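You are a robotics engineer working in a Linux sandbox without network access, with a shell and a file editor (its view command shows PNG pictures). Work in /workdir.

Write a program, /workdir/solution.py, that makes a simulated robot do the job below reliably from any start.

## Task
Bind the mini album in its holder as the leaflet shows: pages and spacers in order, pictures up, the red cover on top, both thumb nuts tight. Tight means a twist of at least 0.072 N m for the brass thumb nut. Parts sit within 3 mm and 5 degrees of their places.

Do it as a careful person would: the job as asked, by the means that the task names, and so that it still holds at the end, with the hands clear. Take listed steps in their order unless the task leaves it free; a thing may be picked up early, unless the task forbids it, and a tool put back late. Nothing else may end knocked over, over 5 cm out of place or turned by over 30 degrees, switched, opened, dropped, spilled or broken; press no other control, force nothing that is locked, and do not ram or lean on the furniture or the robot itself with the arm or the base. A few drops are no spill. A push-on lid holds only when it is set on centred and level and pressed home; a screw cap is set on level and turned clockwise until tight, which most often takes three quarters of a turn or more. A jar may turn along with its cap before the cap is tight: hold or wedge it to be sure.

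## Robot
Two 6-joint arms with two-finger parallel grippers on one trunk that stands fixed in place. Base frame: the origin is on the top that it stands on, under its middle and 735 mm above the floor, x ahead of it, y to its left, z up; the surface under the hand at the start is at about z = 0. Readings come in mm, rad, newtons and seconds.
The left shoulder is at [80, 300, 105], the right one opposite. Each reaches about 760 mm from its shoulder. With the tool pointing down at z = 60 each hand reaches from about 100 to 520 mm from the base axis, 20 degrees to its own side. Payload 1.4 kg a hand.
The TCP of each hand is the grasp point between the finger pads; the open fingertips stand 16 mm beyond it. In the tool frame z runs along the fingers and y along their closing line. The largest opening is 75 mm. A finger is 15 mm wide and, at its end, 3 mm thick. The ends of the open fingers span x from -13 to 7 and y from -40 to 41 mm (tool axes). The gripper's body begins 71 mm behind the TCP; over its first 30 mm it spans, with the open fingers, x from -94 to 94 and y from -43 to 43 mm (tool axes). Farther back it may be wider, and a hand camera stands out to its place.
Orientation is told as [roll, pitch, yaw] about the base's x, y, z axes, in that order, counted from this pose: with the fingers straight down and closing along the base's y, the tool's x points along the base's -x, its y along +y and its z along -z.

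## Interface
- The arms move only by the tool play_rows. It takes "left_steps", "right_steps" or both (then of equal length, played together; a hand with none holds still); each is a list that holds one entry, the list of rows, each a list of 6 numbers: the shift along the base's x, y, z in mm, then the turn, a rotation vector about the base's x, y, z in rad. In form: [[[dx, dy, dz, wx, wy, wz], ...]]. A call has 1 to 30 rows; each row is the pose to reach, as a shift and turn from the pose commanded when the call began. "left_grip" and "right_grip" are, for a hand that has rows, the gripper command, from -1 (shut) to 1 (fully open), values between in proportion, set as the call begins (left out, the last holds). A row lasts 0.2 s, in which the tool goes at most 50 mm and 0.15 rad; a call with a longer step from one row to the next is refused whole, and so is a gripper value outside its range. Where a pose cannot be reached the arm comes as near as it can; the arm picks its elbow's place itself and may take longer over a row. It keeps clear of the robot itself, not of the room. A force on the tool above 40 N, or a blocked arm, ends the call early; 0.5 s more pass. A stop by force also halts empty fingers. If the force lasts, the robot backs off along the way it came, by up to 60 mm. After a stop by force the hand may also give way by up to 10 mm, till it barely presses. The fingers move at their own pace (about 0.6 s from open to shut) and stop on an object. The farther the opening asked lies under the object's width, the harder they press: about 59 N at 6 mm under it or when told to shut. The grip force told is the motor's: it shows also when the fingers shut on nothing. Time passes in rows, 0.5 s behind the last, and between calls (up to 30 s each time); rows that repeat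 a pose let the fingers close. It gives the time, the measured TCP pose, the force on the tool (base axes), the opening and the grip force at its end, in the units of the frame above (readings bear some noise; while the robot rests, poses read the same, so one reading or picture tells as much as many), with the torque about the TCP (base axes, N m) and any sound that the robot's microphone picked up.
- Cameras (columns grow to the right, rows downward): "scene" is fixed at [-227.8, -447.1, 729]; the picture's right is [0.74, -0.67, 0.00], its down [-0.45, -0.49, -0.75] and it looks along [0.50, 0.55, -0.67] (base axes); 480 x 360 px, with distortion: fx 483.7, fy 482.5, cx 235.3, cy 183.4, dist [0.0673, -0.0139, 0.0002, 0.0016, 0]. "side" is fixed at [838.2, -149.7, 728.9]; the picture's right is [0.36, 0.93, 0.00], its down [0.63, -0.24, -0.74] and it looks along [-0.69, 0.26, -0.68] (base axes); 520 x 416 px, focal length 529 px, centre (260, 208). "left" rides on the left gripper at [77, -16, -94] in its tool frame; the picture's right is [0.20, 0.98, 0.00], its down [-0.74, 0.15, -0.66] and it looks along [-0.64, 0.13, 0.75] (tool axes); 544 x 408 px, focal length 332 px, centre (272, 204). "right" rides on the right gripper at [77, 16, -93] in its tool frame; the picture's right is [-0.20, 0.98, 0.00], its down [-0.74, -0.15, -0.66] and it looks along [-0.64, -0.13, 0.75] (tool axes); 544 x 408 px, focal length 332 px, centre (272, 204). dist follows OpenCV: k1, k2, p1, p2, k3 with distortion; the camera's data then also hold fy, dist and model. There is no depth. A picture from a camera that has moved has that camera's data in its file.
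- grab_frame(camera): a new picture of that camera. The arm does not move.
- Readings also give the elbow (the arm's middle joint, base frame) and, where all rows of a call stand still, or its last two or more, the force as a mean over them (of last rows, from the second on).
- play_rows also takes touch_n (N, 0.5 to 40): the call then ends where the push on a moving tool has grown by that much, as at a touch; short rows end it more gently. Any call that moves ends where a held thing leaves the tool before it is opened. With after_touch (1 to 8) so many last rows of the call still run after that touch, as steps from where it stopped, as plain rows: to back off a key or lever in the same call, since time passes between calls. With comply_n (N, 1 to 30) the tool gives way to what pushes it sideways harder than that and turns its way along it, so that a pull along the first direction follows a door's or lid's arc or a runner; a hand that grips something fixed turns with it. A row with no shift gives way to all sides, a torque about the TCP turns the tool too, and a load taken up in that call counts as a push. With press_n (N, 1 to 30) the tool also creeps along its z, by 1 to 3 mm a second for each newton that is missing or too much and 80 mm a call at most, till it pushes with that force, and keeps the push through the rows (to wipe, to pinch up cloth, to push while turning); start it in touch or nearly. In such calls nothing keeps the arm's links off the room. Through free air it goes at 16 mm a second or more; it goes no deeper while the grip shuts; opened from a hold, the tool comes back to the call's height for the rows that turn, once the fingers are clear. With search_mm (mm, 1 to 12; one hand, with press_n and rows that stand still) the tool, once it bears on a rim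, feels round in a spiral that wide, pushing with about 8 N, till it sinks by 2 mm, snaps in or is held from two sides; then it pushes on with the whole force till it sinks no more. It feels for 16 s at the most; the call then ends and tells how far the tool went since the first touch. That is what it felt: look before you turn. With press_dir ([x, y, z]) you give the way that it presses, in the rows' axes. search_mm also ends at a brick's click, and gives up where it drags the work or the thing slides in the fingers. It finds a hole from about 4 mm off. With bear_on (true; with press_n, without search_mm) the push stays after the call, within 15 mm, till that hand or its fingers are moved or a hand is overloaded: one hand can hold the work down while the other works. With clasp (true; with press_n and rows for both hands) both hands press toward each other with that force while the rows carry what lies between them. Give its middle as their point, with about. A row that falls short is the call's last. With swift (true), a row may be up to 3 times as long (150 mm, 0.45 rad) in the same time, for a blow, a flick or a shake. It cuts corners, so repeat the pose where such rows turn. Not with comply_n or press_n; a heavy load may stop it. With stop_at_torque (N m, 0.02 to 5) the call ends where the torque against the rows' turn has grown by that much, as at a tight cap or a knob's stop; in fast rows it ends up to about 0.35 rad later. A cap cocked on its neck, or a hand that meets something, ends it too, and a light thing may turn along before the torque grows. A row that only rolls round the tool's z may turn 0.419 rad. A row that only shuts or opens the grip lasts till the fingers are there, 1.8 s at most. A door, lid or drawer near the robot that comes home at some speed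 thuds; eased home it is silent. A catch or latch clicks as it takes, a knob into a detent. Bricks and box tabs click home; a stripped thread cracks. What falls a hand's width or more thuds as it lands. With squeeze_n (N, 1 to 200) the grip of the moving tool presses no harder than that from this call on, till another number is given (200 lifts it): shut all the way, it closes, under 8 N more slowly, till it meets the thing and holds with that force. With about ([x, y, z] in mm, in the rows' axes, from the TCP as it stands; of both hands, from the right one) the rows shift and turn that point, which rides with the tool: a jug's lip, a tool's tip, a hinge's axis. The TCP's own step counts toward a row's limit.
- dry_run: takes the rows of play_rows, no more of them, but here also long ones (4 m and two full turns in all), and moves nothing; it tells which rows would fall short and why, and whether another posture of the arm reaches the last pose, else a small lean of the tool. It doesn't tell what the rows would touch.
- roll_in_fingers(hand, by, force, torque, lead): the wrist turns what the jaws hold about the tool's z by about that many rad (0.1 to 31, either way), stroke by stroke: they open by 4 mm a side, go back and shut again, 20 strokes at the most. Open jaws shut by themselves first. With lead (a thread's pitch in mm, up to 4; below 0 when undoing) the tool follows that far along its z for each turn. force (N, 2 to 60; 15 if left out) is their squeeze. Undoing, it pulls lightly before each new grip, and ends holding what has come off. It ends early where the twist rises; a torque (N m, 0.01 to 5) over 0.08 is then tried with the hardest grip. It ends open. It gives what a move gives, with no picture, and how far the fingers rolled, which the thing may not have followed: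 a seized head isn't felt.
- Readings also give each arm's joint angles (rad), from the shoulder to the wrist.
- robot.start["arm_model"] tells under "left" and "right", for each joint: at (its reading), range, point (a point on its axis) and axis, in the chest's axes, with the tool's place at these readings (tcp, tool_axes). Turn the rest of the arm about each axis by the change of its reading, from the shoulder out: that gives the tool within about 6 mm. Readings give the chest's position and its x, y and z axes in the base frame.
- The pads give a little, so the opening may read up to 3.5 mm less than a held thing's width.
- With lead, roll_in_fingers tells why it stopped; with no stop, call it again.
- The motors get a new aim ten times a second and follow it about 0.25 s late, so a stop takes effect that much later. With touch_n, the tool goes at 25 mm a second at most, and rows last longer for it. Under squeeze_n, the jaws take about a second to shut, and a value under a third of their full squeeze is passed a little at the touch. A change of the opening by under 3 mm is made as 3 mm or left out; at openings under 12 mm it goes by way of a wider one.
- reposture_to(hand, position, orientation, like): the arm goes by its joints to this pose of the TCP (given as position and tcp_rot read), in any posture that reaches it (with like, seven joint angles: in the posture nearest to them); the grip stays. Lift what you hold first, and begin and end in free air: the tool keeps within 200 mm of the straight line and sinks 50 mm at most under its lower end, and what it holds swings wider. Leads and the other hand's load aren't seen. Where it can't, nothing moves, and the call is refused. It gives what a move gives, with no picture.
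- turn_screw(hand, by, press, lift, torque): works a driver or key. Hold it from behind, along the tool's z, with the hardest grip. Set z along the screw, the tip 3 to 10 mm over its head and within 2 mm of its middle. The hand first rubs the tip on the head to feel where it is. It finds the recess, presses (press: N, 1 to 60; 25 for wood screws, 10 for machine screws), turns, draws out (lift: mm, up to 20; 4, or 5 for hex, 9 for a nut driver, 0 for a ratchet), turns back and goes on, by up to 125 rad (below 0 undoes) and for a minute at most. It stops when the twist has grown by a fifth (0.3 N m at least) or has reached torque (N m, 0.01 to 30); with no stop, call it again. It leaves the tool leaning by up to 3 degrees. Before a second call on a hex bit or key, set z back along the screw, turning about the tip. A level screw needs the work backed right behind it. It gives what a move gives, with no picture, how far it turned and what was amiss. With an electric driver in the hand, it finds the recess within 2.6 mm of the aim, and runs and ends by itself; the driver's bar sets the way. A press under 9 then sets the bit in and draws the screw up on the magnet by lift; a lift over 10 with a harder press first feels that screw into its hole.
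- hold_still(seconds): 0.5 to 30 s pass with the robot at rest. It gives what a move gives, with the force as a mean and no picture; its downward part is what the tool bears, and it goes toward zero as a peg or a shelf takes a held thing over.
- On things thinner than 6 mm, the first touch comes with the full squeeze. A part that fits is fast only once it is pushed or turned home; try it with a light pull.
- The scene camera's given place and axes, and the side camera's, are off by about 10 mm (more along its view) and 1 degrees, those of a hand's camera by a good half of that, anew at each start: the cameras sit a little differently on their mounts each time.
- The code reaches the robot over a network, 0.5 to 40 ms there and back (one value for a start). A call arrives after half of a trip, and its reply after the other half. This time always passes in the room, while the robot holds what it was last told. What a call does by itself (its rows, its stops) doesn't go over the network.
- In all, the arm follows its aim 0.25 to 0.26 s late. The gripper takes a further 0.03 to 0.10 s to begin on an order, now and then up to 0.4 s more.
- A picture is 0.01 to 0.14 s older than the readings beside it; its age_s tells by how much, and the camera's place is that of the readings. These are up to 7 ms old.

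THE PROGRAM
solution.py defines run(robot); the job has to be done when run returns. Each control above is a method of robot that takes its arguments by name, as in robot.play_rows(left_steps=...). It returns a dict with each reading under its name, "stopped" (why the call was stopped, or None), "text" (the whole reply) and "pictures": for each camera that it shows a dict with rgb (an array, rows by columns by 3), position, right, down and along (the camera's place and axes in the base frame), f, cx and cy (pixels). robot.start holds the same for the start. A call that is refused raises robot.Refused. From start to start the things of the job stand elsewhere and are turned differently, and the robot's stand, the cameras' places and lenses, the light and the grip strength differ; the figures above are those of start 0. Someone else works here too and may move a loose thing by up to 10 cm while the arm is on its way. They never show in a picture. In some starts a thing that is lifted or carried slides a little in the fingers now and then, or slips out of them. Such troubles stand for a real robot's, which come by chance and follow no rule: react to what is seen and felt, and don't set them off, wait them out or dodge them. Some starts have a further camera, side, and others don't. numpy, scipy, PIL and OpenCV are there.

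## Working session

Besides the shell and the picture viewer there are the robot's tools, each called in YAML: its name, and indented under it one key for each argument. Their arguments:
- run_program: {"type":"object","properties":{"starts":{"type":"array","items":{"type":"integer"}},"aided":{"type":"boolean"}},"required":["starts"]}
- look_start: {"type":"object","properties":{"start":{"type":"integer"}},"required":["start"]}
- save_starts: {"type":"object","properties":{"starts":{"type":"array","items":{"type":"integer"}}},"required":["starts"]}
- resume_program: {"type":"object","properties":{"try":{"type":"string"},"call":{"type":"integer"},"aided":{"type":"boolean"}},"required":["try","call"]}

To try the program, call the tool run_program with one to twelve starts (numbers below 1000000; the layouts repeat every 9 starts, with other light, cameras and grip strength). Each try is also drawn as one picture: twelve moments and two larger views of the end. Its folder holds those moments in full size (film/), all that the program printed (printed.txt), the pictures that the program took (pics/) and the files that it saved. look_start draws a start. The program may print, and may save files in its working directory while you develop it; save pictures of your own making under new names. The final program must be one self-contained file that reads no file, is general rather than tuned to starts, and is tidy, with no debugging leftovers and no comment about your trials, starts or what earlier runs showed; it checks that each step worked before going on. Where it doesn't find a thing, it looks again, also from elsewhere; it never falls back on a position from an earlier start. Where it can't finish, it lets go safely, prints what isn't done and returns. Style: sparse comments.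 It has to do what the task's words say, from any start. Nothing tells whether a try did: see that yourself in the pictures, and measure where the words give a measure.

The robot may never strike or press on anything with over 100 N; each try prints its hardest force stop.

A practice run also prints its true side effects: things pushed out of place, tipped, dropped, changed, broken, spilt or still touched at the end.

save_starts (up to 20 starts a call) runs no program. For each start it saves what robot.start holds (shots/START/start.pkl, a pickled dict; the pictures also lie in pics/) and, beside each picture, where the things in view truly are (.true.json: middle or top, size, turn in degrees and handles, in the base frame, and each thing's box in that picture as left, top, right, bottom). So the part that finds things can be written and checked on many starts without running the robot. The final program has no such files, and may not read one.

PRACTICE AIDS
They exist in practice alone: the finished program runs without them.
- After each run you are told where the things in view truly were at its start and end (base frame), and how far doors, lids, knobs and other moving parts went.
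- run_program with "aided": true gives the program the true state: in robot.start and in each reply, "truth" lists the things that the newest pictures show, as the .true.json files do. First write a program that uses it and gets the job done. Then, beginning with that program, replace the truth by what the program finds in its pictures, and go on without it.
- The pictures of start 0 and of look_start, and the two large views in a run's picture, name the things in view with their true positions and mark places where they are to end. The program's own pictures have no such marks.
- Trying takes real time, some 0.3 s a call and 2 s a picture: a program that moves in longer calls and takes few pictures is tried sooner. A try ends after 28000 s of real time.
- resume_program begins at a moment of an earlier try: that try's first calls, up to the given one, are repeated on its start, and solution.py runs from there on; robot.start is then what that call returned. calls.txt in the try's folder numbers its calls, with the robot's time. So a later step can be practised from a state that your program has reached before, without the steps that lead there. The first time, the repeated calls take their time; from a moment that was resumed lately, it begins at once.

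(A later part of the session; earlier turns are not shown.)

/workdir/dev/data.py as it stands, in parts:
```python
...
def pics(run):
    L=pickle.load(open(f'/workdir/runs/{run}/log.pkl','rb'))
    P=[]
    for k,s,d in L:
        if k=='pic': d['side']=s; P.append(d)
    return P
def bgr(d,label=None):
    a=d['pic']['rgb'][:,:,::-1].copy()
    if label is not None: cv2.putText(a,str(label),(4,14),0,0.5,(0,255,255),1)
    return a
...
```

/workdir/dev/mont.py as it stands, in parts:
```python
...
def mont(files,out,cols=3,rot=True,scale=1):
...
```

```bash
cd /workdir && ls -la . src dev runs && cat src/a_geometry.py
```

```text
.:
total 48
drwxr-xr-x  9 agent agent 4096 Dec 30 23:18 .
drwxr-xr-x 22 root  root  4096 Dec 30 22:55 ..
drwxr-xr-x  2 agent agent 4096 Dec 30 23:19 dev
drwxr-xr-x  2 agent agent 4096 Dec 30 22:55 pics
drwxr-xr-x  9 agent agent 4096 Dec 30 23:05 runs
drwxr-xr-x 20 agent agent 4096 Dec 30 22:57 shots
-rw-r--r--  1 agent agent 5620 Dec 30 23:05 solution.py
drwxr-xr-x  2 agent agent 4096 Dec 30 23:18 src
drwxr-xr-x  3 agent agent 4096 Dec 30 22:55 start0
drwxr-xr-x  2 agent agent 4096 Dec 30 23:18 tmp

dev:
total 68
drwxr-xr-x 2 agent agent 4096 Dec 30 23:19 .
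drwxr-xr-x 9 agent agent 4096 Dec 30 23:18 ..
-rw-r--r-- 1 agent agent 1106 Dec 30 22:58 base0.py
-rw-r--r-- 1 agent agent 1742 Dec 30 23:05 base1.py
-rw-r--r-- 1 agent agent  484 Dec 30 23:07 data.py
-rw-r--r-- 1 agent agent 2385 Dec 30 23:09 geo0.py
-rw-r--r-- 1 agent agent 2098 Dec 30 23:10 geo1.py
-rw-r--r-- 1 agent agent 1940 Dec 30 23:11 geo2.py
-rw-r--r-- 1 agent agent 2731 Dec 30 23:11 geo3.py
-rw-r--r-- 1 agent agent 1915 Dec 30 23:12 geo4.py
-rw-r--r-- 1 agent agent 1884 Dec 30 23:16 geo5.py
-rw-r--r-- 1 agent agent 1764 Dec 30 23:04 kin.py
-rw-r--r-- 1 agent agent 1011 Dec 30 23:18 lib.py
-rw-r--r-- 1 agent agent  836 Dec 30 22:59 mont.py
-rw-r--r-- 1 agent agent 2086 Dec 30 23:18 t_all.py
-rw-r--r-- 1 agent agent 2216 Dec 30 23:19 t_kin.py
-rw-r--r-- 1 agent agent 1263 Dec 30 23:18 t_mount.py

runs:
total 36
drwxr-xr-x 9 agent agent 4096 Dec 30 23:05 .
drwxr-xr-x 9 agent agent 4096 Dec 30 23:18 ..
drwxr-xr-x 3 agent agent 4096 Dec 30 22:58 002_start2
drwxr-xr-x 4 agent agent 4096 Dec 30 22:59 003_start0
drwxr-xr-x 4 agent agent 4096 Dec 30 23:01 004_start0
drwxr-xr-x 4 agent agent 4096 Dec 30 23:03 005_start0
drwxr-xr-x 4 agent agent 4096 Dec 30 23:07 006_start0
drwxr-xr-x 4 agent agent 4096 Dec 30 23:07 006_start3
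drwxr-xr-x 4 agent agent 4096 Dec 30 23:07 006_start7

src:
total 32
drwxr-xr-x 2 agent agent 4096 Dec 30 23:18 .
drwxr-xr-x 9 agent agent 4096 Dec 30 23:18 ..
-rw-r--r-- 1 agent agent 3196 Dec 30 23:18 a_geometry.py
-rw-r--r-- 1 agent agent 5813 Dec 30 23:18 b_models.py
-rw-r--r-- 1 agent agent 8890 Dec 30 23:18 c_vision.py
"""Binds the post-bound mini album: pages and spacers onto the posts, then both thumb nuts.

Lengths are in mm, poses are 4x4 matrices. A part's frame lies in the middle of its top
face, with x along its length and y toward its hinge edge.
"""
import math

import cv2
import numpy as np
from scipy.spatial.transform import Rotation

DOWN = np.diag([-1.0, 1.0, -1.0])


def turn(w):
    return cv2.Rodrigues(np.asarray(w, float))[0]


def pose(p=(0, 0, 0), R=np.eye(3)):
    T = np.eye(4)
    T[:3, :3], T[:3, 3] = R, p
    return T


def flat(x, y, z, yaw=0.0):
    return pose((x, y, z), turn((0, 0, yaw)))


def tool(p, yaw=0.0, pitch=0.0, roll=0.0):
    return pose(p, Rotation.from_euler("xyz", [roll, pitch, yaw]).as_matrix() @ DOWN)


def inv(T):
    return pose(-T[:3, :3].T @ T[:3, 3], T[:3, :3].T)


def apply(T, points):
    return np.asarray(points, float) @ T[:3, :3].T + T[:3, 3]


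def diff(A, B):
    """The shift and turn, in base axes, that take pose B to pose A."""
    return np.r_[A[:3, 3] - B[:3, 3], Rotation.from_matrix(A[:3, :3] @ B[:3, :3].T).as_rotvec()]


def moved(T, d):
    return pose(T[:3, 3] + d[:3], turn(d[3:]) @ T[:3, :3])


def raised(T, dz):
    return pose((0, 0, dz)) @ T


def yaw_of(T):
    return math.atan2(-T[0, 1], T[1, 1])


def tilt_of(T):
    return math.acos(min(1.0, T[2, 2]))


def wrap(angle):
    return (angle + math.pi) % (2 * math.pi) - math.pi


def norm(v):
    return float(np.linalg.norm(v))


class Chain:
    """Kinematics of one arm."""

    def __init__(self, start, side):
        model, chest = start["arm_model"][side], np.array(start["chest position"])
        self.used = [i for i, axis in enumerate(model["axis"]) if any(axis)]
        self.zero, self.range, self.point, self.axis = (
            np.array(model[key], float)[self.used] for key in ("at", "range", "point", "axis"))
        self.point += chest
        self.axis /= np.linalg.norm(self.axis, axis=1)[:, None]
        self.tcp = pose(model["tcp"] + chest, Rotation.from_matrix(np.array(model["tool_axes"]).T).as_matrix())

    def forward(self, q):
        """The tool's pose, its Jacobian and the joints' places."""
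        T, points, axes = np.eye(4), [], []
        for axis, point, angle in zip(self.axis, self.point, q - self.zero):
            points.append(apply(T, point))
            axes.append(T[:3, :3] @ axis)
            R = turn(axis * angle)
            T = T @ pose(point - R @ point, R)
        T, points, axes = T @ self.tcp, np.array(points), np.array(axes)
        return T, np.c_[np.cross(axes, T[:3, 3] - points), axes].T, points

    def inverse(self, T, q):
        """Joint angles near q for the pose T, and how far they stay from their ends (below 0: no way)."""
        scale = np.array([1, 1, 1, 200, 200, 200.0])
        for _ in range(60):
            now, J, _ = self.forward(q)
            error, J = diff(T, now) * scale, J * scale[:, None]
            if norm(error) < 0.005:
                return q, float(np.minimum(q - self.range[:, 0], self.range[:, 1] - q).min())
            step = np.linalg.solve(J.T @ J + 4 * np.eye(6), J.T @ error)
            q = q + step * min(1.0, 0.3 / np.abs(step).max())
        return q, -1.0
```

```bash
cd /workdir && cat src/b_models.py src/c_vision.py
```

```text
# ---------------------------------------------------------------- shapes of the things
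# An outline is an array of edge samples: point (3), direction (3), is-a-dark-line, curve number.

THICK, HALF_LENGTH = 3.0, 60.0
HOLE_X, HOLE_Y, HOLE_R = 40.0, 21.0, 3.15
HOLDER_Z, POST_HEIGHT, POST_R = 17.0, 40.0, 2.4
REST_Z = 12.0
NUT_R, NUT_HEIGHT, BORE_R = 8.8, 11.0, 2.6
TIP_Z = 16.0
FINGER_FRONT = np.array([[6, 2.88, 14.5], [5.84, 4.09, 8], [5.7, 5.67, 0], [5.62, 7.55, -10], [5.59, 10.02, -16],
                         [5.49, 13.53, -24], [5.2, 18.9, -36], [7, 29, -56]])
FINGER_BACK = np.array([[6, 0, 16], [-5.45, 0, 16], [-9.03, 0, 12], [-14.55, 0, 6], [-19.41, 0, 0], [-31.1, 0, -16]])


def line(a, b, dark=0, step=2.0):
    a, b = np.array(a, float), np.array(b, float)
    n = max(2, int(norm(b - a) / step))
    points = a + (np.arange(n)[:, None] + 0.5) / n * (b - a)
    return np.c_[points, np.tile((b - a) / norm(b - a), (n, 1)), np.full(n, dark)]


def ring(x, y, z, r, n=20):
    t = np.arange(n) * 2 * math.pi / n
    return np.c_[x + r * np.cos(t), y + r * np.sin(t), np.full(n, z), -np.sin(t), np.cos(t), np.zeros((n, 2))]


def outline(curves):
    return np.vstack([np.c_[curve, np.full(len(curve), i)] for i, curve in enumerate(curves)])


def box(a, b, z0, z1, x=0.0, y=0.0):
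    return np.array([[x + i * a, y + j * b, z] for i in (-1, 1) for j in (-1, 1) for z in (z0, z1)])


def sides(a, b, eye):
    """Each side of a rectangle, with how far the eye stands outside it."""
    return [((a, -b), (a, b), eye[0] - a), ((a, b), (-a, b), eye[1] - b),
            ((-a, b), (-a, -b), -eye[0] - a), ((-a, -b), (a, -b), -eye[1] - b)]


def cylinder_sides(x, y, r, z0, z1, eye, step=2.0):
    toward = (eye[:2] - (x, y)) / max(norm(eye[:2] - (x, y)), 1.01 * r)
    c = r / max(norm(eye[:2] - (x, y)), 1.01 * r)
    feet = [(x, y) + r * (c * toward + s * math.sqrt(1 - c * c) * toward[::-1] * (1, -1)) for s in (-1, 1)]
    return [line((*foot, z0), (*foot, z1), step=step) for foot in feet]


class Sheet:
    """A page, the cover or a spacer."""

    def __init__(self, name, colour, half_width=29.0):
        self.name, self.colour, self.half = name, colour, half_width
        self.is_page = half_width > 10
        self.width, self.height = 2 * half_width, THICK
        self.hole_y = HOLE_Y if self.is_page else 0.0
        self.holes = np.array([[-HOLE_X, self.hole_y, 0], [HOLE_X, self.hole_y, 0]])
        self.hull = box(HALF_LENGTH, half_width, -THICK, 0)
        self.patch = np.array([[x, self.hole_y + y, 0] for y in (-4, 0, 4) for x in (-54, -49, *range(-30, 31, 5), 49, 54)])
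        self.yaws = np.radians(np.arange(0, 360 if self.is_page else 180, 3))

    def edges(self, eye):
        curves = []
        for p, q, outside in sides(HALF_LENGTH, self.half, eye):
            face = THICK * max(outside, 0) / eye[2]
            levels = (0,) if face == 0 else (-THICK,) if face < 1.2 else (0, -THICK)
            curves.append(np.vstack([line((*p, z), (*q, z), step=2.0 if norm(np.subtract(p, q)) > 20 else 1.0)[1:-1]
                                     for z in levels]))
        curves += [ring(*hole, HOLE_R) for hole in self.holes]
        if self.is_page:
            curves.append(line((-58, 13, 0), (58, 13, 0), dark=1))
        return outline(curves)


class Holder:
    """The holder with the back cover and its posts; its frame lies on the back cover."""
    name, colour = "holder", "red"
    patch = np.array([[x, y, 0] for y in (15, 17) for x in range(-56, -42, 2)]
                     + [[x, y, 0] for y in (15, 17) for x in range(-10, 30, 3)], float)
    yaws = np.radians(np.arange(0, 360, 3))
    posts = np.array([[-HOLE_X, HOLE_Y, POST_HEIGHT], [HOLE_X, HOLE_Y, POST_HEIGHT]])

    def __init__(self):
        self.stack = 0.0

    def edges(self, eye):
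        curves = []
        for p, q, outside in sides(76.3, 45.17, eye):
            z = -HOLDER_Z if outside > 0 else -1.75
            curves.append(line((*p, z), (*q, z))[1:-1])
        curves += [ring(x, y, 0.18, 3.59) for x in (-68.8, 68.8) for y in (-37.75, 37.75)]
        if self.stack == 0:
            corners = [(-55.9, -26, 0), (55.9, -26, 0), (55.9, 12.2, 0), (-55.9, 12.2, 0)]
            curves += [line(corners[i - 1], corners[i]) for i in range(4)]
        return outline(curves)


class Nut:
    name, colour = "thumb nut", "brass"
    is_page, width, height = False, 18.0, NUT_HEIGHT
    hull = np.vstack([ring(0, 0, z, 9.2, 12)[:, :3] for z in (0, -NUT_HEIGHT)])
    patch = ring(0, 0, 0, 5.8, 12)[:, :3]
    yaws = np.zeros(1)

    def edges(self, eye):
        foot = ring(0, 0, -NUT_HEIGHT, NUT_R, 40)
        foot = foot[foot[:, :2] @ eye[:2] > NUT_R ** 2 + 0.2 * NUT_R * norm(eye[:2])]
        return outline([ring(0, 0, 0, NUT_R, 40), ring(0, 0, 0, BORE_R), foot,
                        *cylinder_sides(0, 0, NUT_R, -NUT_HEIGHT + 1, -1, eye, 1.0)])


class Fingers:
    """The open fingers in the tool's frame."""

    def __init__(self, gap):
        self.gap = gap

    def placed(self, points, side):
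        return points * (1, side, 1) + (0, side * self.gap / 2, 0)

    def edges(self, eye=None):
        curves = []
        for side in (-1, 1):
            for path in (FINGER_FRONT[:6], FINGER_BACK):
                path = self.placed(path, side)
                curves.append(np.vstack([line(a, b, step=1.0) for a, b in zip(path, path[1:])]))
        return outline(curves)

    def hulls(self):
        slices = [np.array([[x, y, z], [x, 0, z], [back, 0, z], [back, 0.8 * y, z]]) for x, y, z, back in (
            (6, 2.6, 16, -5.5), (5.7, 5.7, 0, -19.5), (5.6, 7.6, -10, -27), (5.5, 13.6, -24, -38),
            (5.5, 19.5, -36, -50), (8, 31, -58, -75))]
        return [self.placed(np.vstack(pair), side) for side in (-1, 1) for pair in zip(slices, slices[1:])]


# ---------------------------------------------------------------- vision

# Each colour: hue and its tolerance in degrees, least and greatest saturation.
COLOURS = {"blue": (213, 16, 0.35, 1.0), "yellow": (49, 12, 0.42, 1.0), "pink": (328, 24, 0.14, 0.56),
           "green": (102, 24, 0.33, 1.0), "red": (354, 13, 0.52, 1.0), "white": (0, 999, 0.0, 0.2),
           "brown": (29, 12, 0.28, 0.78), "brass": (41, 12, 0.5, 1.0)}


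def sample(image, uv):
    uv = np.clip(uv, -1e4, 1e4).astype(np.float32)
    grid = uv if uv.ndim == 3 else uv[None]
    values = cv2.remap(image, grid[..., 0], grid[..., 1], cv2.INTER_LINEAR)
    return values if uv.ndim == 3 else values[0]


def likeness(rgb, colour):
    hue, spread, low, high = COLOURS[colour]
    hsv = cv2.cvtColor(np.atleast_3d(rgb).reshape(-1, 1, 3).astype(np.float32), cv2.COLOR_RGB2HSV)[:, 0]
    off = np.abs((hsv[:, 0] - hue + 180) % 360 - 180)
    margin = np.minimum((spread - off) / 6, np.minimum(hsv[:, 1] - low + (low == 0), high - hsv[:, 1] + (high == 1)) / 0.08)
    return np.clip(0.5 + margin, 0, 1).reshape(rgb.shape[:-1]).astype(np.float32)


class Fit:
    """A thing's pose T as found in one picture, with how well it is known and how well the edges agree."""

    def __init__(self, T, information, good, seen, curve):
        self.T, self.information, self.curve = T, information, curve
        self.good, self.seen = good, seen
        self.visible = float(seen.mean())
        self.support = float(good.sum() / max(seen.sum(), 1))

    def support_of(self, *curves):
        chosen = np.isin(self.curve, curves)
        return float(self.good[chosen].sum() / max(self.seen[chosen].sum(), 0.3 * chosen.sum(), 1))


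class Shot:
    """A picture, the pose T of the camera that took it, and the pixels that are known to be blocked."""

    def __init__(self, picture, T):
        self.image = picture["rgb"].astype(np.float32)
        self.f, self.centre = picture["f"], np.array([picture["cx"], picture["cy"]]) - 0.5
        self.T = T
        self.free = np.zeros(self.image.shape[:2], np.uint8)
        self.free[3:-3, 3:-3] = 1
        pixels = self.image[:240:4, ::4].reshape(-1, 3) + 1
        grey = pixels[(pixels.min(1) > 0.72 * pixels.max(1)) & (pixels.min(1) > 70) & (pixels.max(1) < 250)]
        self.balance = np.median(grey.mean(1, keepdims=True) / grey, axis=0) if len(grey) > 200 else np.ones(3)

    def project(self, T, points):
        X = apply(inv(self.T) @ T, points)
        return X[..., :2] / np.maximum(X[..., 2:], 1.0) * self.f + self.centre

    def ray_to(self, uv, z):
        ray = np.c_[(np.atleast_2d(uv) - self.centre) / self.f, np.ones(len(np.atleast_2d(uv)))] @ self.T[:3, :3].T
        return self.T[:3, 3] + ray * ((z - self.T[2, 3]) / np.minimum(ray[:, 2:], -1e-3))

    def without(self, T, hulls, margin=2):
        """The same picture with what lies behind these convex bodies left out."""
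        shot = object.__new__(Shot)
        shot.__dict__.update(self.__dict__, free=self.free.copy())
        for hull in hulls:
            corners = cv2.convexHull(np.clip(self.project(T, hull), -3000, 3000).round().astype(np.int32))
            cv2.fillConvexPoly(shot.free, corners, 0)
            cv2.polylines(shot.free, [corners], True, 0, 2 * margin + 1)
        return shot

    def sees(self, T, points):
        return sample(self.free.astype(np.float32), self.project(T, points)) > 0.99

    def colour_match(self, thing, T):
        seen = self.sees(T, thing.patch)
        rgb = sample(self.image, self.project(T, thing.patch))[seen] * self.balance
        return float(likeness(rgb, thing.colour).mean()) if seen.sum() > 3 else 0.0

    def trace(self, T, edges, reach):
        """For each edge sample: its normal in the picture, how far off the picture's edge lies, its contrast."""
        uv = self.project(T, edges[:, :3])
        along = self.project(T, edges[:, :3] + 0.1 * edges[:, 3:6]) - uv
        along /= np.linalg.norm(along, axis=1)[:, None] + 1e-9
        normal = along[:, ::-1] * (1, -1)
        offsets = np.arange(-reach - 2, reach + 2.01, 0.5)
        across = uv[:, None] + offsets[None, :, None] * normal[:, None]
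        profile = sum(sample(self.image, across + k * along[:, None]) for k in (-1, 0, 1)) / 3
        grey = profile.mean(2)
        step = np.linalg.norm(profile[:, 5:-1] + profile[:, 4:-2] - profile[:, 2:-4] - profile[:, 1:-5], axis=2) / 3
        valley = np.maximum((grey[:, 6:] + grey[:, :-6]) / 2 - grey[:, 3:-3] - np.abs(grey[:, 6:] - grey[:, :-6]) / 4, 0)
        response, offsets = np.where(edges[:, 6:7] > 0, valley, step), offsets[3:-3]
        left, middle, right = response[:, :-2], response[:, 1:-1], response[:, 2:]
        merit = np.sqrt(middle) * np.exp(-(offsets[1:-1] / reach) ** 2) * ((middle >= left) & (middle > right))
        rows, best = np.arange(len(uv)), merit.argmax(1)
        left, middle, right = left[rows, best], middle[rows, best], right[rows, best]
        offset = offsets[best + 1] + 0.25 * np.clip((right - left) / np.maximum(2 * middle - left - right, 1e-6), -1, 1)
        contrast = middle / (grey[rows, best + 4] + 30) * (merit[rows, best] > 0)
        seen = sample(self.free.astype(np.float32), uv) > 0.99
        return uv, normal, offset, contrast * seen, seen

    def fit(self, thing, T, spread, reaches=(6, 4, 3, 2, 1.5, 1.5), expected=None):
        """Pulls the thing's outline onto the picture's edges. spread: how far (own axes) it may be from expected."""
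        prior, expected = np.diag(1 / np.square(spread)), T if expected is None else expected
        for reach in reaches:
            edges = thing.edges(apply(inv(T), self.T[:3, 3]))
            uv, normal, offset, contrast, seen = self.trace(T, edges, reach)
            J = np.stack([((self.project(T @ moved(np.eye(4), d * 1e-4), edges[:, :3]) - uv) * normal).sum(1) * 1e4
                          for d in np.eye(6)], axis=1)
            away, step = diff(inv(T) @ expected, np.eye(4)), np.zeros(6)
            for scale in np.array([1.0, 0.6, 0.4, 0.3, 0.3]) * reach:
                weight = np.clip(contrast / 0.1 - 0.25, 0, 1) / (1 + ((offset - J @ step) / scale) ** 2) ** 2 / (0.6 * reach) ** 2
                information = J.T @ (J * weight[:, None])
                step = np.linalg.solve(information + prior, J.T @ (weight * offset) + prior @ away)
            T = T @ moved(np.eye(4), step)
        good = seen & (contrast > 0.04) & (np.abs(offset - J @ step) < 0.9)
        return Fit(T, information, good, seen, edges[:, 7])

    def search(self, thing, plane, half, yaws, count, cell=1.5):
        """The likeliest poses of a thing that lies in the xy plane of a frame, up to half from its origin."""
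        edges = thing.edges(np.array([0, 0, 1e4]))
        edges = edges[edges[:, 2] > -2]
        size = int(np.linalg.norm(edges[:, :2], axis=1).max() / cell) + 4
        n = int(half / cell) + size
        fine = (np.arange(4 * n + 2) - 2 * n - 0.5) * cell / 2
        uv = self.project(plane, np.stack([*np.meshgrid(fine, fine), np.zeros((len(fine),) * 2)], axis=2))
        free = cv2.erode(sample(self.free, uv), np.ones((3, 3), np.uint8))
        view = sample(self.image, uv)
        log = cv2.GaussianBlur(np.log(view + 30), (0, 0), 0.8)
        gx, gy = cv2.Sobel(log, cv2.CV_32F, 1, 0), cv2.Sobel(log, cv2.CV_32F, 0, 1)
        power = np.sqrt((gx * gx + gy * gy).sum(2))
        gain = free / (power * power + 0.25)
        layers = np.dstack([(gx * gx - gy * gy).sum(2) * gain, 2 * (gx * gy).sum(2) * gain,
                            likeness(view * self.balance, thing.colour) * free]).astype(np.float32)
        layers = cv2.GaussianBlur(cv2.resize(layers, (2 * n + 1,) * 2, interpolation=cv2.INTER_AREA), (0, 0), 0.8)
        scores = []
        for yaw in yaws:
            R, template = turn((0, 0, yaw)), np.zeros((2 * size + 1, 2 * size + 1, 3), np.float32)
            cells = np.round(edges[:, :3] @ R.T / cell).astype(int) + size
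            angle = 2 * (np.arctan2(edges[:, 4], edges[:, 3]) + yaw)
            np.add.at(template, (cells[:, 1], cells[:, 0]), -np.c_[np.cos(angle), np.sin(angle), 0 * angle] / len(edges))
            cells = np.round(thing.patch @ R.T / cell).astype(int) + size
            np.add.at(template, (cells[:, 1], cells[:, 0], 2), (0.1 if thing.colour == "white" else 0.4) / len(cells))
            scores.append(cv2.matchTemplate(layers, template, cv2.TM_CCORR))
        scores, found = np.array(scores), []
        for _ in range(count):
            k, row, col = np.unravel_index(scores.argmax(), scores.shape)
            found.append((float(scores[k, row, col]),
                          plane @ flat((col - n + size) * cell, (row - n + size) * cell, 0, yaws[k])))
            alike = np.abs(wrap(np.asarray(yaws) - yaws[k])) < 0.2
            scores[alike, max(row - 2, 0):row + 3, max(col - 2, 0):col + 3] = -1
        return found
```

```bash
cd /workdir && cat dev/lib.py dev/data.py dev/mont.py dev/t_mount.py dev/t_all.py dev/t_kin.py dev/base1.py
```

```text
import sys,glob,pickle
sys.path.insert(0,'/workdir/dev')
from data import *
for _f in sorted(glob.glob('/workdir/src/*.py')): exec(compile(open(_f).read(),_f,'exec'))
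np.set_printoptions(precision=2,suppress=True,linewidth=170)
def camT(p): return pose(p['position'],Rotation.from_matrix(np.c_[p['right'],p['down'],p['along']]).as_matrix())
def draw(shot,items,s=1):
    im=shot.image[:,:,::-1].copy();im[shot.free==0]=im[shot.free==0]*0.7+(40,0,40)
    im=cv2.resize(im.clip(0,255).astype(np.uint8),None,fx=s,fy=s,interpolation=cv2.INTER_CUBIC)
    for thing,T in items:
        f=T if isinstance(T,Fit) else None;T=f.T if f else T
        e=thing.edges(apply(inv(T),shot.T[:3,3]));uv=(shot.project(T,e[:,:3])+.5)*s-.5
        for i,u in enumerate(uv):
            c=(0,255,0) if f is None or len(f.good)!=len(uv) or f.good[i] else (0,0,255) if f.seen[i] else (255,128,0)
            x,y=np.round(u).astype(int)
            if 0<=x<im.shape[1] and 0<=y<im.shape[0]: im[y:y+1+(s>1),x:x+1+(s>1)]=c
    return im
import pickle,cv2,numpy as np
from mont import mont
def pics(run):
    L=pickle.load(open(f'/workdir/runs/{run}/log.pkl','rb'))
    P=[]
    for k,s,d in L:
        if k=='pic': d['side']=s; P.append(d)
    return P
def bgr(d,label=None):
    a=d['pic']['rgb'][:,:,::-1].copy()
    if label is not None: cv2.putText(a,str(label),(4,14),0,0.5,(0,255,255),1)
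    return a
def zoom(im,x,y,w=100,h=100,s=5): return cv2.resize(im[y:y+h,x:x+w],None,fx=s,fy=s,interpolation=cv2.INTER_CUBIC)
import sys,cv2,numpy as np,glob
def mont(files,out,cols=3,rot=True,scale=1):
    ims=[]
    for f in files:
        im=cv2.imread(f) if isinstance(f,str) else f
        if rot: im=im[::-1,::-1].copy()
        if scale!=1: im=cv2.resize(im,None,fx=scale,fy=scale,interpolation=cv2.INTER_CUBIC if scale>1 else cv2.INTER_AREA)
        if isinstance(f,str): cv2.putText(im,f.split('/')[-1],(4,14),0,0.5,(0,255,255),1)
        ims.append(im)
    h=max(i.shape[0] for i in ims);w=max(i.shape[1] for i in ims)
    ims=[cv2.copyMakeBorder(i,0,h-i.shape[0],0,w-i.shape[1],0) for i in ims]
    while len(ims)%cols: ims.append(ims[0]*0)
    cv2.imwrite(out,np.vstack([np.hstack(ims[i:i+cols]) for i in range(0,len(ims),cols)]))
if __name__=='__main__':
    mont(sys.argv[5:],sys.argv[1],int(sys.argv[2]),bool(int(sys.argv[3])),float(sys.argv[4]))
from lib import *
def find_mount(pictures,X,gap):
    shot=Shot(dict(pictures[0],rgb=np.mean([p['rgb'] for p in pictures],0)),X);F=Fingers(gap);e=F.edges()
    log=cv2.GaussianBlur(np.log(shot.image.mean(2)+10),(0,0),2);g=np.dstack([cv2.Sobel(log,5,1,0),cv2.Sobel(log,5,0,1)])
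    uv,normal,*_=shot.trace(np.eye(4),e,2);out=normal*np.where(np.isin(e[:,7],(0,3)),-1,1)[:,None]
    r=np.arange(-16,16.1,2);D=np.stack(np.meshgrid(r,r,r),-1).reshape(-1,3)
    sc=(sample(g,shot.project(np.eye(4),e[None,:,:3]+D[:,None]))*out).sum(2);sc=np.tanh(sc).mean(1)
    f=shot.fit(F,pose(D[sc.argmax()]),[20,20,20,.012,.012,.012],expected=np.eye(4))
    return inv(f.T)@X,f,shot,sc.max(),sc.min()
if __name__=='__main__':
  out=[]
  for run in('006_start0','006_start3','006_start7'):
    P=pics(run)
    for side in('left','right'):
      for sel in (slice(0,3),slice(3,6)):
        S=[d for d in P if d['side']==side and d['tag']=='survey'][sel]
        X=inv(S[0]['T'])@camT(S[0]['pic']);M,f,shot,a,b=find_mount([d['pic'] for d in S],X,75)
        print(run,side,M[:3,3],np.degrees(diff(M,X)[3:]),round(f.support,2),round(a,2),round(b,2),apply(inv(M),[0,0,16]))
      out.append(draw(shot.without(f.T,Fingers(75).hulls()),[(Fingers(75),f)]))
  mont(out,'tmp/a.png',3,False)
from lib import *
from t_mount import find_mount
import time
COL={'blue':'blue','yellow':'yellow','pink':'pink','green':'green','white':'white','front':'red'}
def thing_of(t):
    n=t['name'];x,y,_=t['centre']
    if 'rest' in n: return None,None
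    if 'back cover' in n: return Holder(),flat(x,y,17,0)
    if 'chipboard' in n: return Sheet(n,'brown',8),flat(x,y,12,math.radians(t['yaw']+90))
    if 'thumb nut' in n: return Nut(),flat(x,y,11)
    for k,c in COL.items():
        if k in n and ('page' in n or 'cover' in n): return Sheet(n,c),flat(x,y,12,math.radians(t['yaw']+90))
    return None,None
if __name__=='__main__':
  res=[]
  for run in sys.argv[1:]:
    P=pics(run);truth={}
    for d in P:
        for t in d['truth']: truth[(t['name'],tuple(t['centre']))]=t
    for side in('left','right'):
        S=[d for d in P if d['side']==side and d['tag']=='survey']
        X=inv(S[0]['T'])@camT(S[0]['pic']);M=find_mount([d['pic'] for d in S],X,75)[0]
        for i,d in enumerate(P):
            if d['side']!=side or d['tag'] in('finger','other'):continue
            Tt=camT(d['pic'])@inv(X);shot=Shot(d['pic'],Tt@M).without(Tt,Fingers(d['gap']).hulls())
            for key,t in truth.items():
                th,T=thing_of(t)
                if th is None or isinstance(th,Nut) or norm(T[:3,3]-shot.T[:3,3])>330:continue
                if shot.sees(T,th.edges(np.array([0,0,1e4]))[:,:3]).mean()<0.75:continue
                c=shot.search(th,T,30,np.radians(np.arange(-9,10,3)),4)
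                fs=[shot.fit(th,C,[10,10,10,.06,.06,.1]) for s,C in c];f=max(fs,key=lambda f:f.support*f.visible)
                res.append(dict(run=run,i=i,side=side,key=key,T0=T,f=f,shotT=shot.T,M=M,X=X,q=d['q'],score=c[0][0],col=shot.colour_match(th,f.T),Tt=Tt,Tr=d['T']))
  pickle.dump([dict(r,f=r['f'].__dict__) for r in res],open('tmp/all.pkl','wb'))
  import collections
  by=collections.defaultdict(list)
  for r in res: by[r['key'][0]].append((r['f'].support,r['col'],r['score']))
  for k,v in by.items(): print(k,len(v),np.percentile(v,[5,25,50,75],axis=0).T.round(2).tolist())
from lib import *
from scipy.optimize import least_squares
res=pickle.load(open('tmp/all.pkl','rb'))
def gravity(ch,q):
    T,J,P=ch.forward(q);A=J[3:].T
    com=[(P[1]+P[2])/2,(P[2]+P[3])/2,(P[3]+P[4])/2,P[5],apply(T,[-35,0,-90])];m=[1.4,1.0,.45,.4,.8];first=[1,2,3,4,5]
    return np.array([sum(A[j]@np.cross(c-P[j],[0,0,-9.81e-3*mm]) for c,mm,f in zip(com,m,first) if f>=j) for j in range(6)])
for run in sorted(set(r['run'] for r in res)):
  st=pickle.load(open(f'runs/{run}/log.pkl','rb'))[0][2]
  for side in('left','right'):
    ch=Chain(st,side);R=[r for r in res if r['run']==run and r['side']==side and r['f']['good'].sum()/r['f']['seen'].sum()>0.83]
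    for r in R: r['qq']=ch.inverse(r['Tt'],r['q'])[0];r['tau']=gravity(ch,r['qq'])
    keys=sorted(set(r['key'] for r in R))
    def f(x,mode,show=False):
        out=[x[:6]/0.05,x[6:12]/(0.03 if mode>=1 else 1e-6),x[12:15]/(5 if mode>=2 else 1e-4),x[15:18]/0.01,x[18:21]/(5 if mode>=3 else 1e-4),x[21:24]/(.02 if mode>=3 else 1e-6),(x[24:].reshape(-1,3)/[.3,.3,.005]).ravel()];E=[]
        for r in R:
            o=x[24+3*keys.index(r['key']):][:3];W=r['T0']@flat(o[0],o[1],0,o[2])
            cam=moved(np.eye(4),x[18:24])@ch.forward(r['qq']+x[:6]+x[6:12]*r['tau'])[0]@moved(r['M'],x[12:18])
            meas=cam@inv(r['shotT'])@r['f']['T'];e=diff(inv(W)@meas,np.eye(4));E.append(e)
            C=np.linalg.inv(r['f']['information']+1e-9*np.eye(6))*4+np.diag(np.array([.7,.7,.7,.003,.003,.003])**2)
            out.append(np.linalg.solve(np.linalg.cholesky(C),e))
        if show: return np.array(E)
        return np.concatenate(out)
    print(run,side,len(R),'tau range',np.min([r['tau'] for r in R],0),np.max([r['tau'] for r in R],0))
    for mode in range(4):
        s=least_squares(f,np.zeros(24+3*len(keys)),args=(mode,),loss='soft_l1',x_scale=np.r_[[.01]*12,[1]*3,[.01]*3,[1]*3,[.01]*3,[1,1,.01]*len(keys)],max_nfev=15);E=f(s.x,mode,True)
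        print('  ',mode,round(s.cost),'mad',(np.median(np.abs(E),0)*1.48*[1,1,1,57,57,57]).round(2),'off',np.degrees(s.x[:6]).round(1),'flex',np.degrees(s.x[6:12]).round(1),s.x[12:15].round(1),s.x[18:21].round(1),np.degrees(s.x[21:24]).round(1))
print((np.array([r['qq']-r['q'] for r in R])*1000).std(0))
import pickle
LOG=[]
def dump(): pickle.dump(LOG,open('log.pkl','wb'))
class Arm:
    def __init__(s,robot,side):
        s.robot=robot; s.side=side; s.chain=Chain(robot.start,side); s.take(robot.start); s.cmd=s.T.copy()
    def take(s,r):
        s.r=r; a=r[s.side+'_tcp_rot']
        s.T=tool(r[s.side+'_position'],a[2],a[1],a[0]); s.q=np.array(r[s.side+'_joint angles'])[s.chain.k]; s.gap=r[s.side+'_finger_gap']
    def play(s,path,grip=None,**kw):
        rows=[diff(T,s.cmd).tolist() for T in path]
        a={s.side+'_steps':[rows]}
        if grip is not None: a[s.side+'_grip']=grip
        q0=s.q
        r=s.robot.play_rows(**a,**kw); s.take(r); s.cmd=path[-1]
        if r['stopped'] or 'out of reach' in r['text']: print('!!',r['stopped'],[l for l in r['text'].split('\n') if 'reach' in l]); s.cmd=s.T.copy()
        LOG.append(('move',s.side,dict(cmd=s.cmd,T=s.T,q=s.q,q0=q0,r={k:v for k,v in r.items() if k not in('pictures','truth')})))
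        return r
    def line(s,T,step=35,turn=0.12,frm=None):
        frm=s.cmd if frm is None else frm
        d=diff(T,frm); n=int(max(1,math.ceil(np.linalg.norm(d[:3])/step),math.ceil(np.linalg.norm(d[3:])/turn)))
        return [shifted(frm,d*(i+1)/n) for i in range(n)]
    def go(s,T,grip=None,step=35,**kw):
        q,e,m=s.chain.ik(T,s.q)
        if e>1 or m.min()<0.02: print('unreachable',T[:3,3],e,m.round(2)); return None
        return s.play(s.line(T,step)+[T],grip,**kw)
    def snap(s,tag,cam=None):
        r=s.robot.grab_frame(camera=cam or s.side)
        LOG.append(('pic',cam or s.side,dict(tag=tag,pic=r['pictures'][cam or s.side],T=s.T,q=s.q,gap=s.gap,truth=r.get('truth'))))
        return r
def things(r,name): return [t for t in r['truth'] if name in t['name']]
```

```bash
cd /workdir && cat solution.py | sed -n 60,140p; ls runs/006_start0 runs/006_start0/pics | head -40; cat start0/pics/000_left.json; python3 -c "
import pickle
s=pickle.load(open('shots/0/start.pkl','rb'))
print(s['text']); print(s['arm_model'])"
```

```text
        if e>1 or m.min()<0.02: print('unreachable',T[:3,3],e,m.round(2)); return None
        return s.play(s.line(T,step)+[T],grip,**kw)
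    def snap(s,tag,cam=None):
        r=s.robot.grab_frame(camera=cam or s.side)
        LOG.append(('pic',cam or s.side,dict(tag=tag,pic=r['pictures'][cam or s.side],T=s.T,q=s.q,gap=s.gap,truth=r.get('truth'))))
        return r
def things(r,name): return [t for t in r['truth'] if name in t['name']]
def run(robot):
    LOG.append(('start',None,robot.start))
    L=Arm(robot,'left'); R=Arm(robot,'right')
    rng=np.random.default_rng(1)
    for A,sg in ((L,1),(R,-1)):
        A.go(tool([340,sg*330,130]))
        A.go(tool([300,sg*450,60],yaw=sg*0.9))
        for g in (1,0.55,-0.55,-1):
            A.go(A.cmd,grip=g); A.play([A.cmd]*3); A.snap('finger')
        A.go(tool([300,sg*330,130]),grip=1)
        pts=[(240,380,0,0),(240,290,0,0),(240,200,0,0),(340,250,-1.57,0),(330,200,0,0),(330,80,0,0),(240,80,0,0)] if sg>0 else [(220,-220,0,0),(220,-120,0,0),(220,-40,0,0),(330,-100,0,0),(350,-90,1.57,0),(200,30,0,0)]
        for x,y,yaw,p in pts:
            for z in (135,):
                if A.go(tool([x,y,z],yaw,p)): A.snap('survey')
        hx,hy=(things(A.snap('x'),'back cover')+[{'centre':[240,85]}])[0]['centre'][:2]
        for i in range(8 if sg>0 else 4):
            T=tool([hx+rng.uniform(-45,0),hy+rng.uniform(-25,25) - (sg<0)*20,rng.uniform(88,100)],rng.uniform(-0.5,0.5),rng.uniform(0,0.3) if sg>0 else 0,rng.uniform(-0.2,0.2) if sg>0 else 0.15)
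            if A.go(T): A.snap('holder')
        for t in things(robot.start,'page')+things(robot.start,'front')+things(robot.start,'chipboard')[:]+things(robot.start,'nut'):
            x,y,_=t['centre']
            if 'rest' in t['name'] or (y>-20)!=(sg>0): continue
            yaw=math.radians(t['yaw']+90) if 'chip' not in t['name'] else math.radians(t['yaw']-90*sg)
            if 'nut' in t['name']: yaw=-0.5
            A.go(tool(np.r_[A.cmd[:2,3],90],Rot.from_matrix(A.cmd[:3,:3]@DOWN).as_euler('xyz')[2]))
            T=tool([x-25*math.cos(yaw),y-25*math.sin(yaw),90],yaw)
            if A.go(T):
                T=T.copy();T[2,3]=62
                A.go(T); A.snap(t['name'])
        A.go(tool(np.r_[A.cmd[:2,3],100],Rot.from_matrix(A.cmd[:3,:3]@DOWN).as_euler('xyz')[2]))
        A.go(tool([300,sg*330,130]))
    L.go(tool([270,130,130])); R.go(tool([270,-110,100],yaw=1.57,pitch=-0.6)); R.snap('other'); L.go(L.cmd,grip=-1); L.play([L.cmd]*3); R.snap('other')
    L.go(tool([270,130,130],yaw=-1.57),grip=0);R.snap('other')
    dump()
runs/006_start0:
calls.txt
film
film.png
log.pkl
pics
printed.txt
solution.py

runs/006_start0/pics:
000_left.json
000_left.png
000_right.json
000_right.png
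000_scene.json
000_scene.png
000_side.json
000_side.png
006_left.json
006_left.png
009_left.json
009_left.png
012_left.json
012_left.png
016_left.json
016_left.png
019_left.json
019_left.png
022_left.json
022_left.png
024_left.json
024_left.png
026_left.json
026_left.png
029_left.json
029_left.png
031_left.json
031_left.png
033_left.json
033_left.png
{"position": [320.7, 279.2, 209.5], "right": [-0.2099, 0.9776, -0.0105], "down": [0.7432, 0.1665, 0.648], "along": [0.6353, 0.1282, -0.7615], "f": 331.9, "cx": 272.0, "cy": 204.0, "age_s": 0.049}time_s: 0.0
left_position: [398.0, 294.0, 114.6]
left_tcp_rot: [-0.014, 0.009, 0.005]
left_ft_force: [-0.6, 0.6, 0.0]
left_wrist_torque: [-0.03, 0.01, 0.0]
left_finger_gap: 75.1
left_gripper_force: 0.1
left_joint angles: [0.009, 0.44, 0.0, 1.33, 1.382, 1.557, 0.014]
left_elbow: [192.2, 299.1, 343.8]
right_position: [398.6, -294.7, 122.1]
right_tcp_rot: [0.01, 0.019, -0.005]
right_ft_force: [0.0, 0.2, -0.5]
right_wrist_torque: [-0.01, -0.04, 0.0]
right_finger_gap: 75.1
right_gripper_force: 0.1
right_joint angles: [0.009, 0.454, 0.0, 1.283, 1.424, 1.56, 0.012]
right_elbow: [196.1, -299.0, 342.2]
chest position: [0.1, -0.1, 105.0]
chest axes: [[1.0, 0.0, 0.0], [0.0, 1.0, 0.0], [0.0, 0.0, 1.0]]
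{'left': {'at': [0.0089, 0.4393, 0.0, 1.33012, 1.3816, 1.55666, 0.01414], 'range': [[-2.58309, 3.01942], [-1.53589, 2.05949], [0.0, 0.0], [0.03491, 3.05433], [-1.53589, 1.53589], [0.03491, 3.10669], [-2.05949, 2.05949]], 'point': [[60.0, 300.0, -40.9], [80.0, 299.8, 0.0], [80.0, 299.8, 0.0], [192.3, 298.8, 239.0], [444.3, 296.6, 249.5], [483.1, 296.2, 175.1], [443.3, 296.1, 140.2]], 'axis': [[0.0, 0.0, -1.0], [0.0089, 1.0, 0.0], [0.0, 0.0, 0.0], [0.0089, 1.0, 0.0], [0.0089, 1.0, 0.0], [0.9999, -0.0089, -0.0094], [0.0095, 0.0141, 0.9999]], 'slides': [False, False, False, False, False, False, False], 'tcp': [398.0, 294.0, 9.6], 'tool_axes': [[-0.9999, -0.0052, 0.0096], [-0.0053, 0.9999, -0.014], [-0.0095, -0.0141, -0.9999]]}, 'right': {'at': [0.00803, 0.45326, 0.0, 1.28229, 1.42506, 1.5598, 0.01292], 'range': [[-2.58309, 3.01942], [-1.53589, 2.05949], [0.0, 0.0], [0.03491, 3.05433], [-1.53589, 1.53589], [0.03491, 3.10669], [-2.05949, 2.05949]], 'point': [[60.0, -300.0, -40.9], [80.0, -299.8, 0.0], [80.0, -299.8, 0.0], [195.6, -298.9, 237.4], [447.1, -296.9, 256.4], [485.2, -296.6, 181.6], [445.0, -296.5, 147.1]], 'axis': [[0.0, 0.0, 1.0], [-0.008, 1.0, 0.0], [0.0, 0.0, 0.0], [-0.008, 1.0, 0.0], [-0.008, 1.0, 0.0], [-0.9998, -0.0079, 0.019], [-0.0191, 0.0109, -0.9998]], 'slides': [False, False, False, False, False, False, False], 'tcp': [398.6, -294.9, 17.0], 'tool_axes': [[-0.9998, 0.005, 0.0192], [0.0052, 0.9999, 0.0108], [-0.0191, 0.0109, -0.9998]]}}
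```

View /workdir/start0/pics/000_side.png

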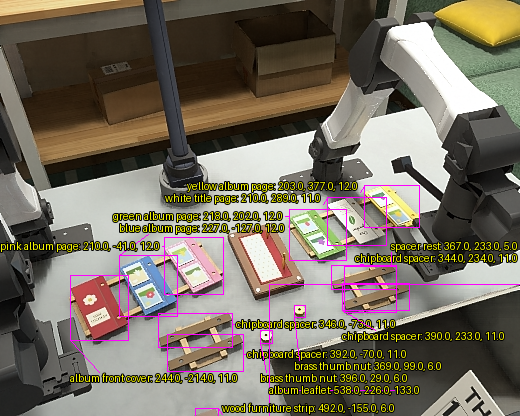

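View /workdir/start0/pics/000_scene.png

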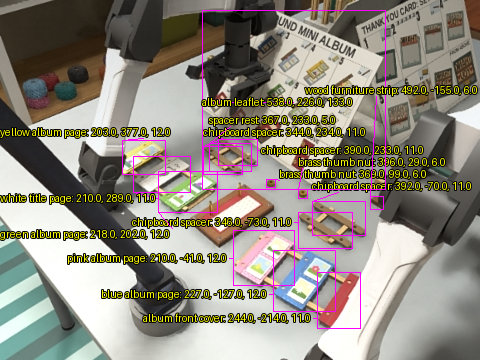

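```bash
cd /workdir && cat > dev/v1.py <<'E'
from lib import *
P=pics('006_start0')
for i,d in enumerate(P): print(i,d['side'],d['tag'],d['T'][:3,3],end=' | ')
sel=[i for i,d in enumerate(P) if d['tag']=='holder'][:2]+[i for i,d in enumerate(P) if 'nut' in d['tag']][:1]+[i for i,d in enumerate(P) if d['tag']=='other'][:3]
mont([bgr(P[i],i) for i in sel],'tmp/a.png',3,False)
E
cd /workdir && python3 dev/v1.py
```

```text
0 left finger [300.1 450.8  66.2] | 1 left finger [300.  451.1  65.8] | 2 left finger [300.3 451.4  65.1] | 3 left finger [300.2 451.4  64.9] | 4 left survey [243.8 378.8 134.9] | 5 left survey [242.  290.7 133.8] | 6 left survey [233.  199.7 132.5] | 7 left survey [333.4 248.9 134.2] | 8 left survey [327.9 199.2 135.2] | 9 left survey [327.2  80.4 135.3] | 10 left survey [238.5  79.2 132.4] | 11 left x [238.5  79.2 132.4] | 12 left holder [220.2 107.5  86.6] | 13 left holder [233.4  80.7  96. ] | 14 left holder [210.   99.2  91.7] | 15 left holder [204.1  71.6  97.8] | 16 left holder [238.2  96.8  91.5] | 17 left holder [219.8  68.3  97. ] | 18 left holder [198.1  85.5  93.4] | 19 left holder [220.3  78.4  92.7] | 20 left yellow album page [174.7 373.   69.2] | 21 left green album page [195.5 199.4  64.6] | 22 left white title page [189.5 288.6  62.8] | 23 left chipboard spacer [347.4 265.4  65.8] | 24 left chipboard spacer [394.7 260.9  64.2] | 25 left brass thumb nut [352.1 114.3  66.7] | 26 left brass thumb nut [377.2  44.3  64.6] | 27 right finger [ 300.  -450.4   62.9] | 28 right finger [ 299.5 -449.8   60.8] | 29 right finger [ 299.3 -449.7   60.7] | 30 right finger [ 299.2 -449.4   60.5] | 31 right survey [ 221.2 -221.5  137.1] | 32 right survey [ 212.8 -123.   134.4] | 33 right survey [215.6 -38.9 133.7] | 34 right survey [327.7 -99.3 134.2] | 35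 right survey [351.7 -89.9 136. ] | 36 right survey [199.8  28.9 129.9] | 37 right x [199.8  28.9 129.9] | 38 right holder [204.1  73.3  96.8] | 39 right holder [206.   80.   83.7] | 40 right holder [234.3  81.9 100.8] | 41 right holder [209.7  39.5  87.9] | 42 right blue album page [ 203.1 -129.3   67.9] | 43 right pink album page [183.9 -47.   66.1] | 44 right album front cover [ 217.8 -218.3   66.5] | 45 right chipboard spacer [349.8 -97.9  69.7] | 46 right chipboard spacer [394.2 -94.3  67.7] | 47 right other [ 273.5 -113.6  103.1] | 48 right other [ 273.5 -113.6  103.1] | 49 right other [ 273.5 -113.6  103.1] | 
```

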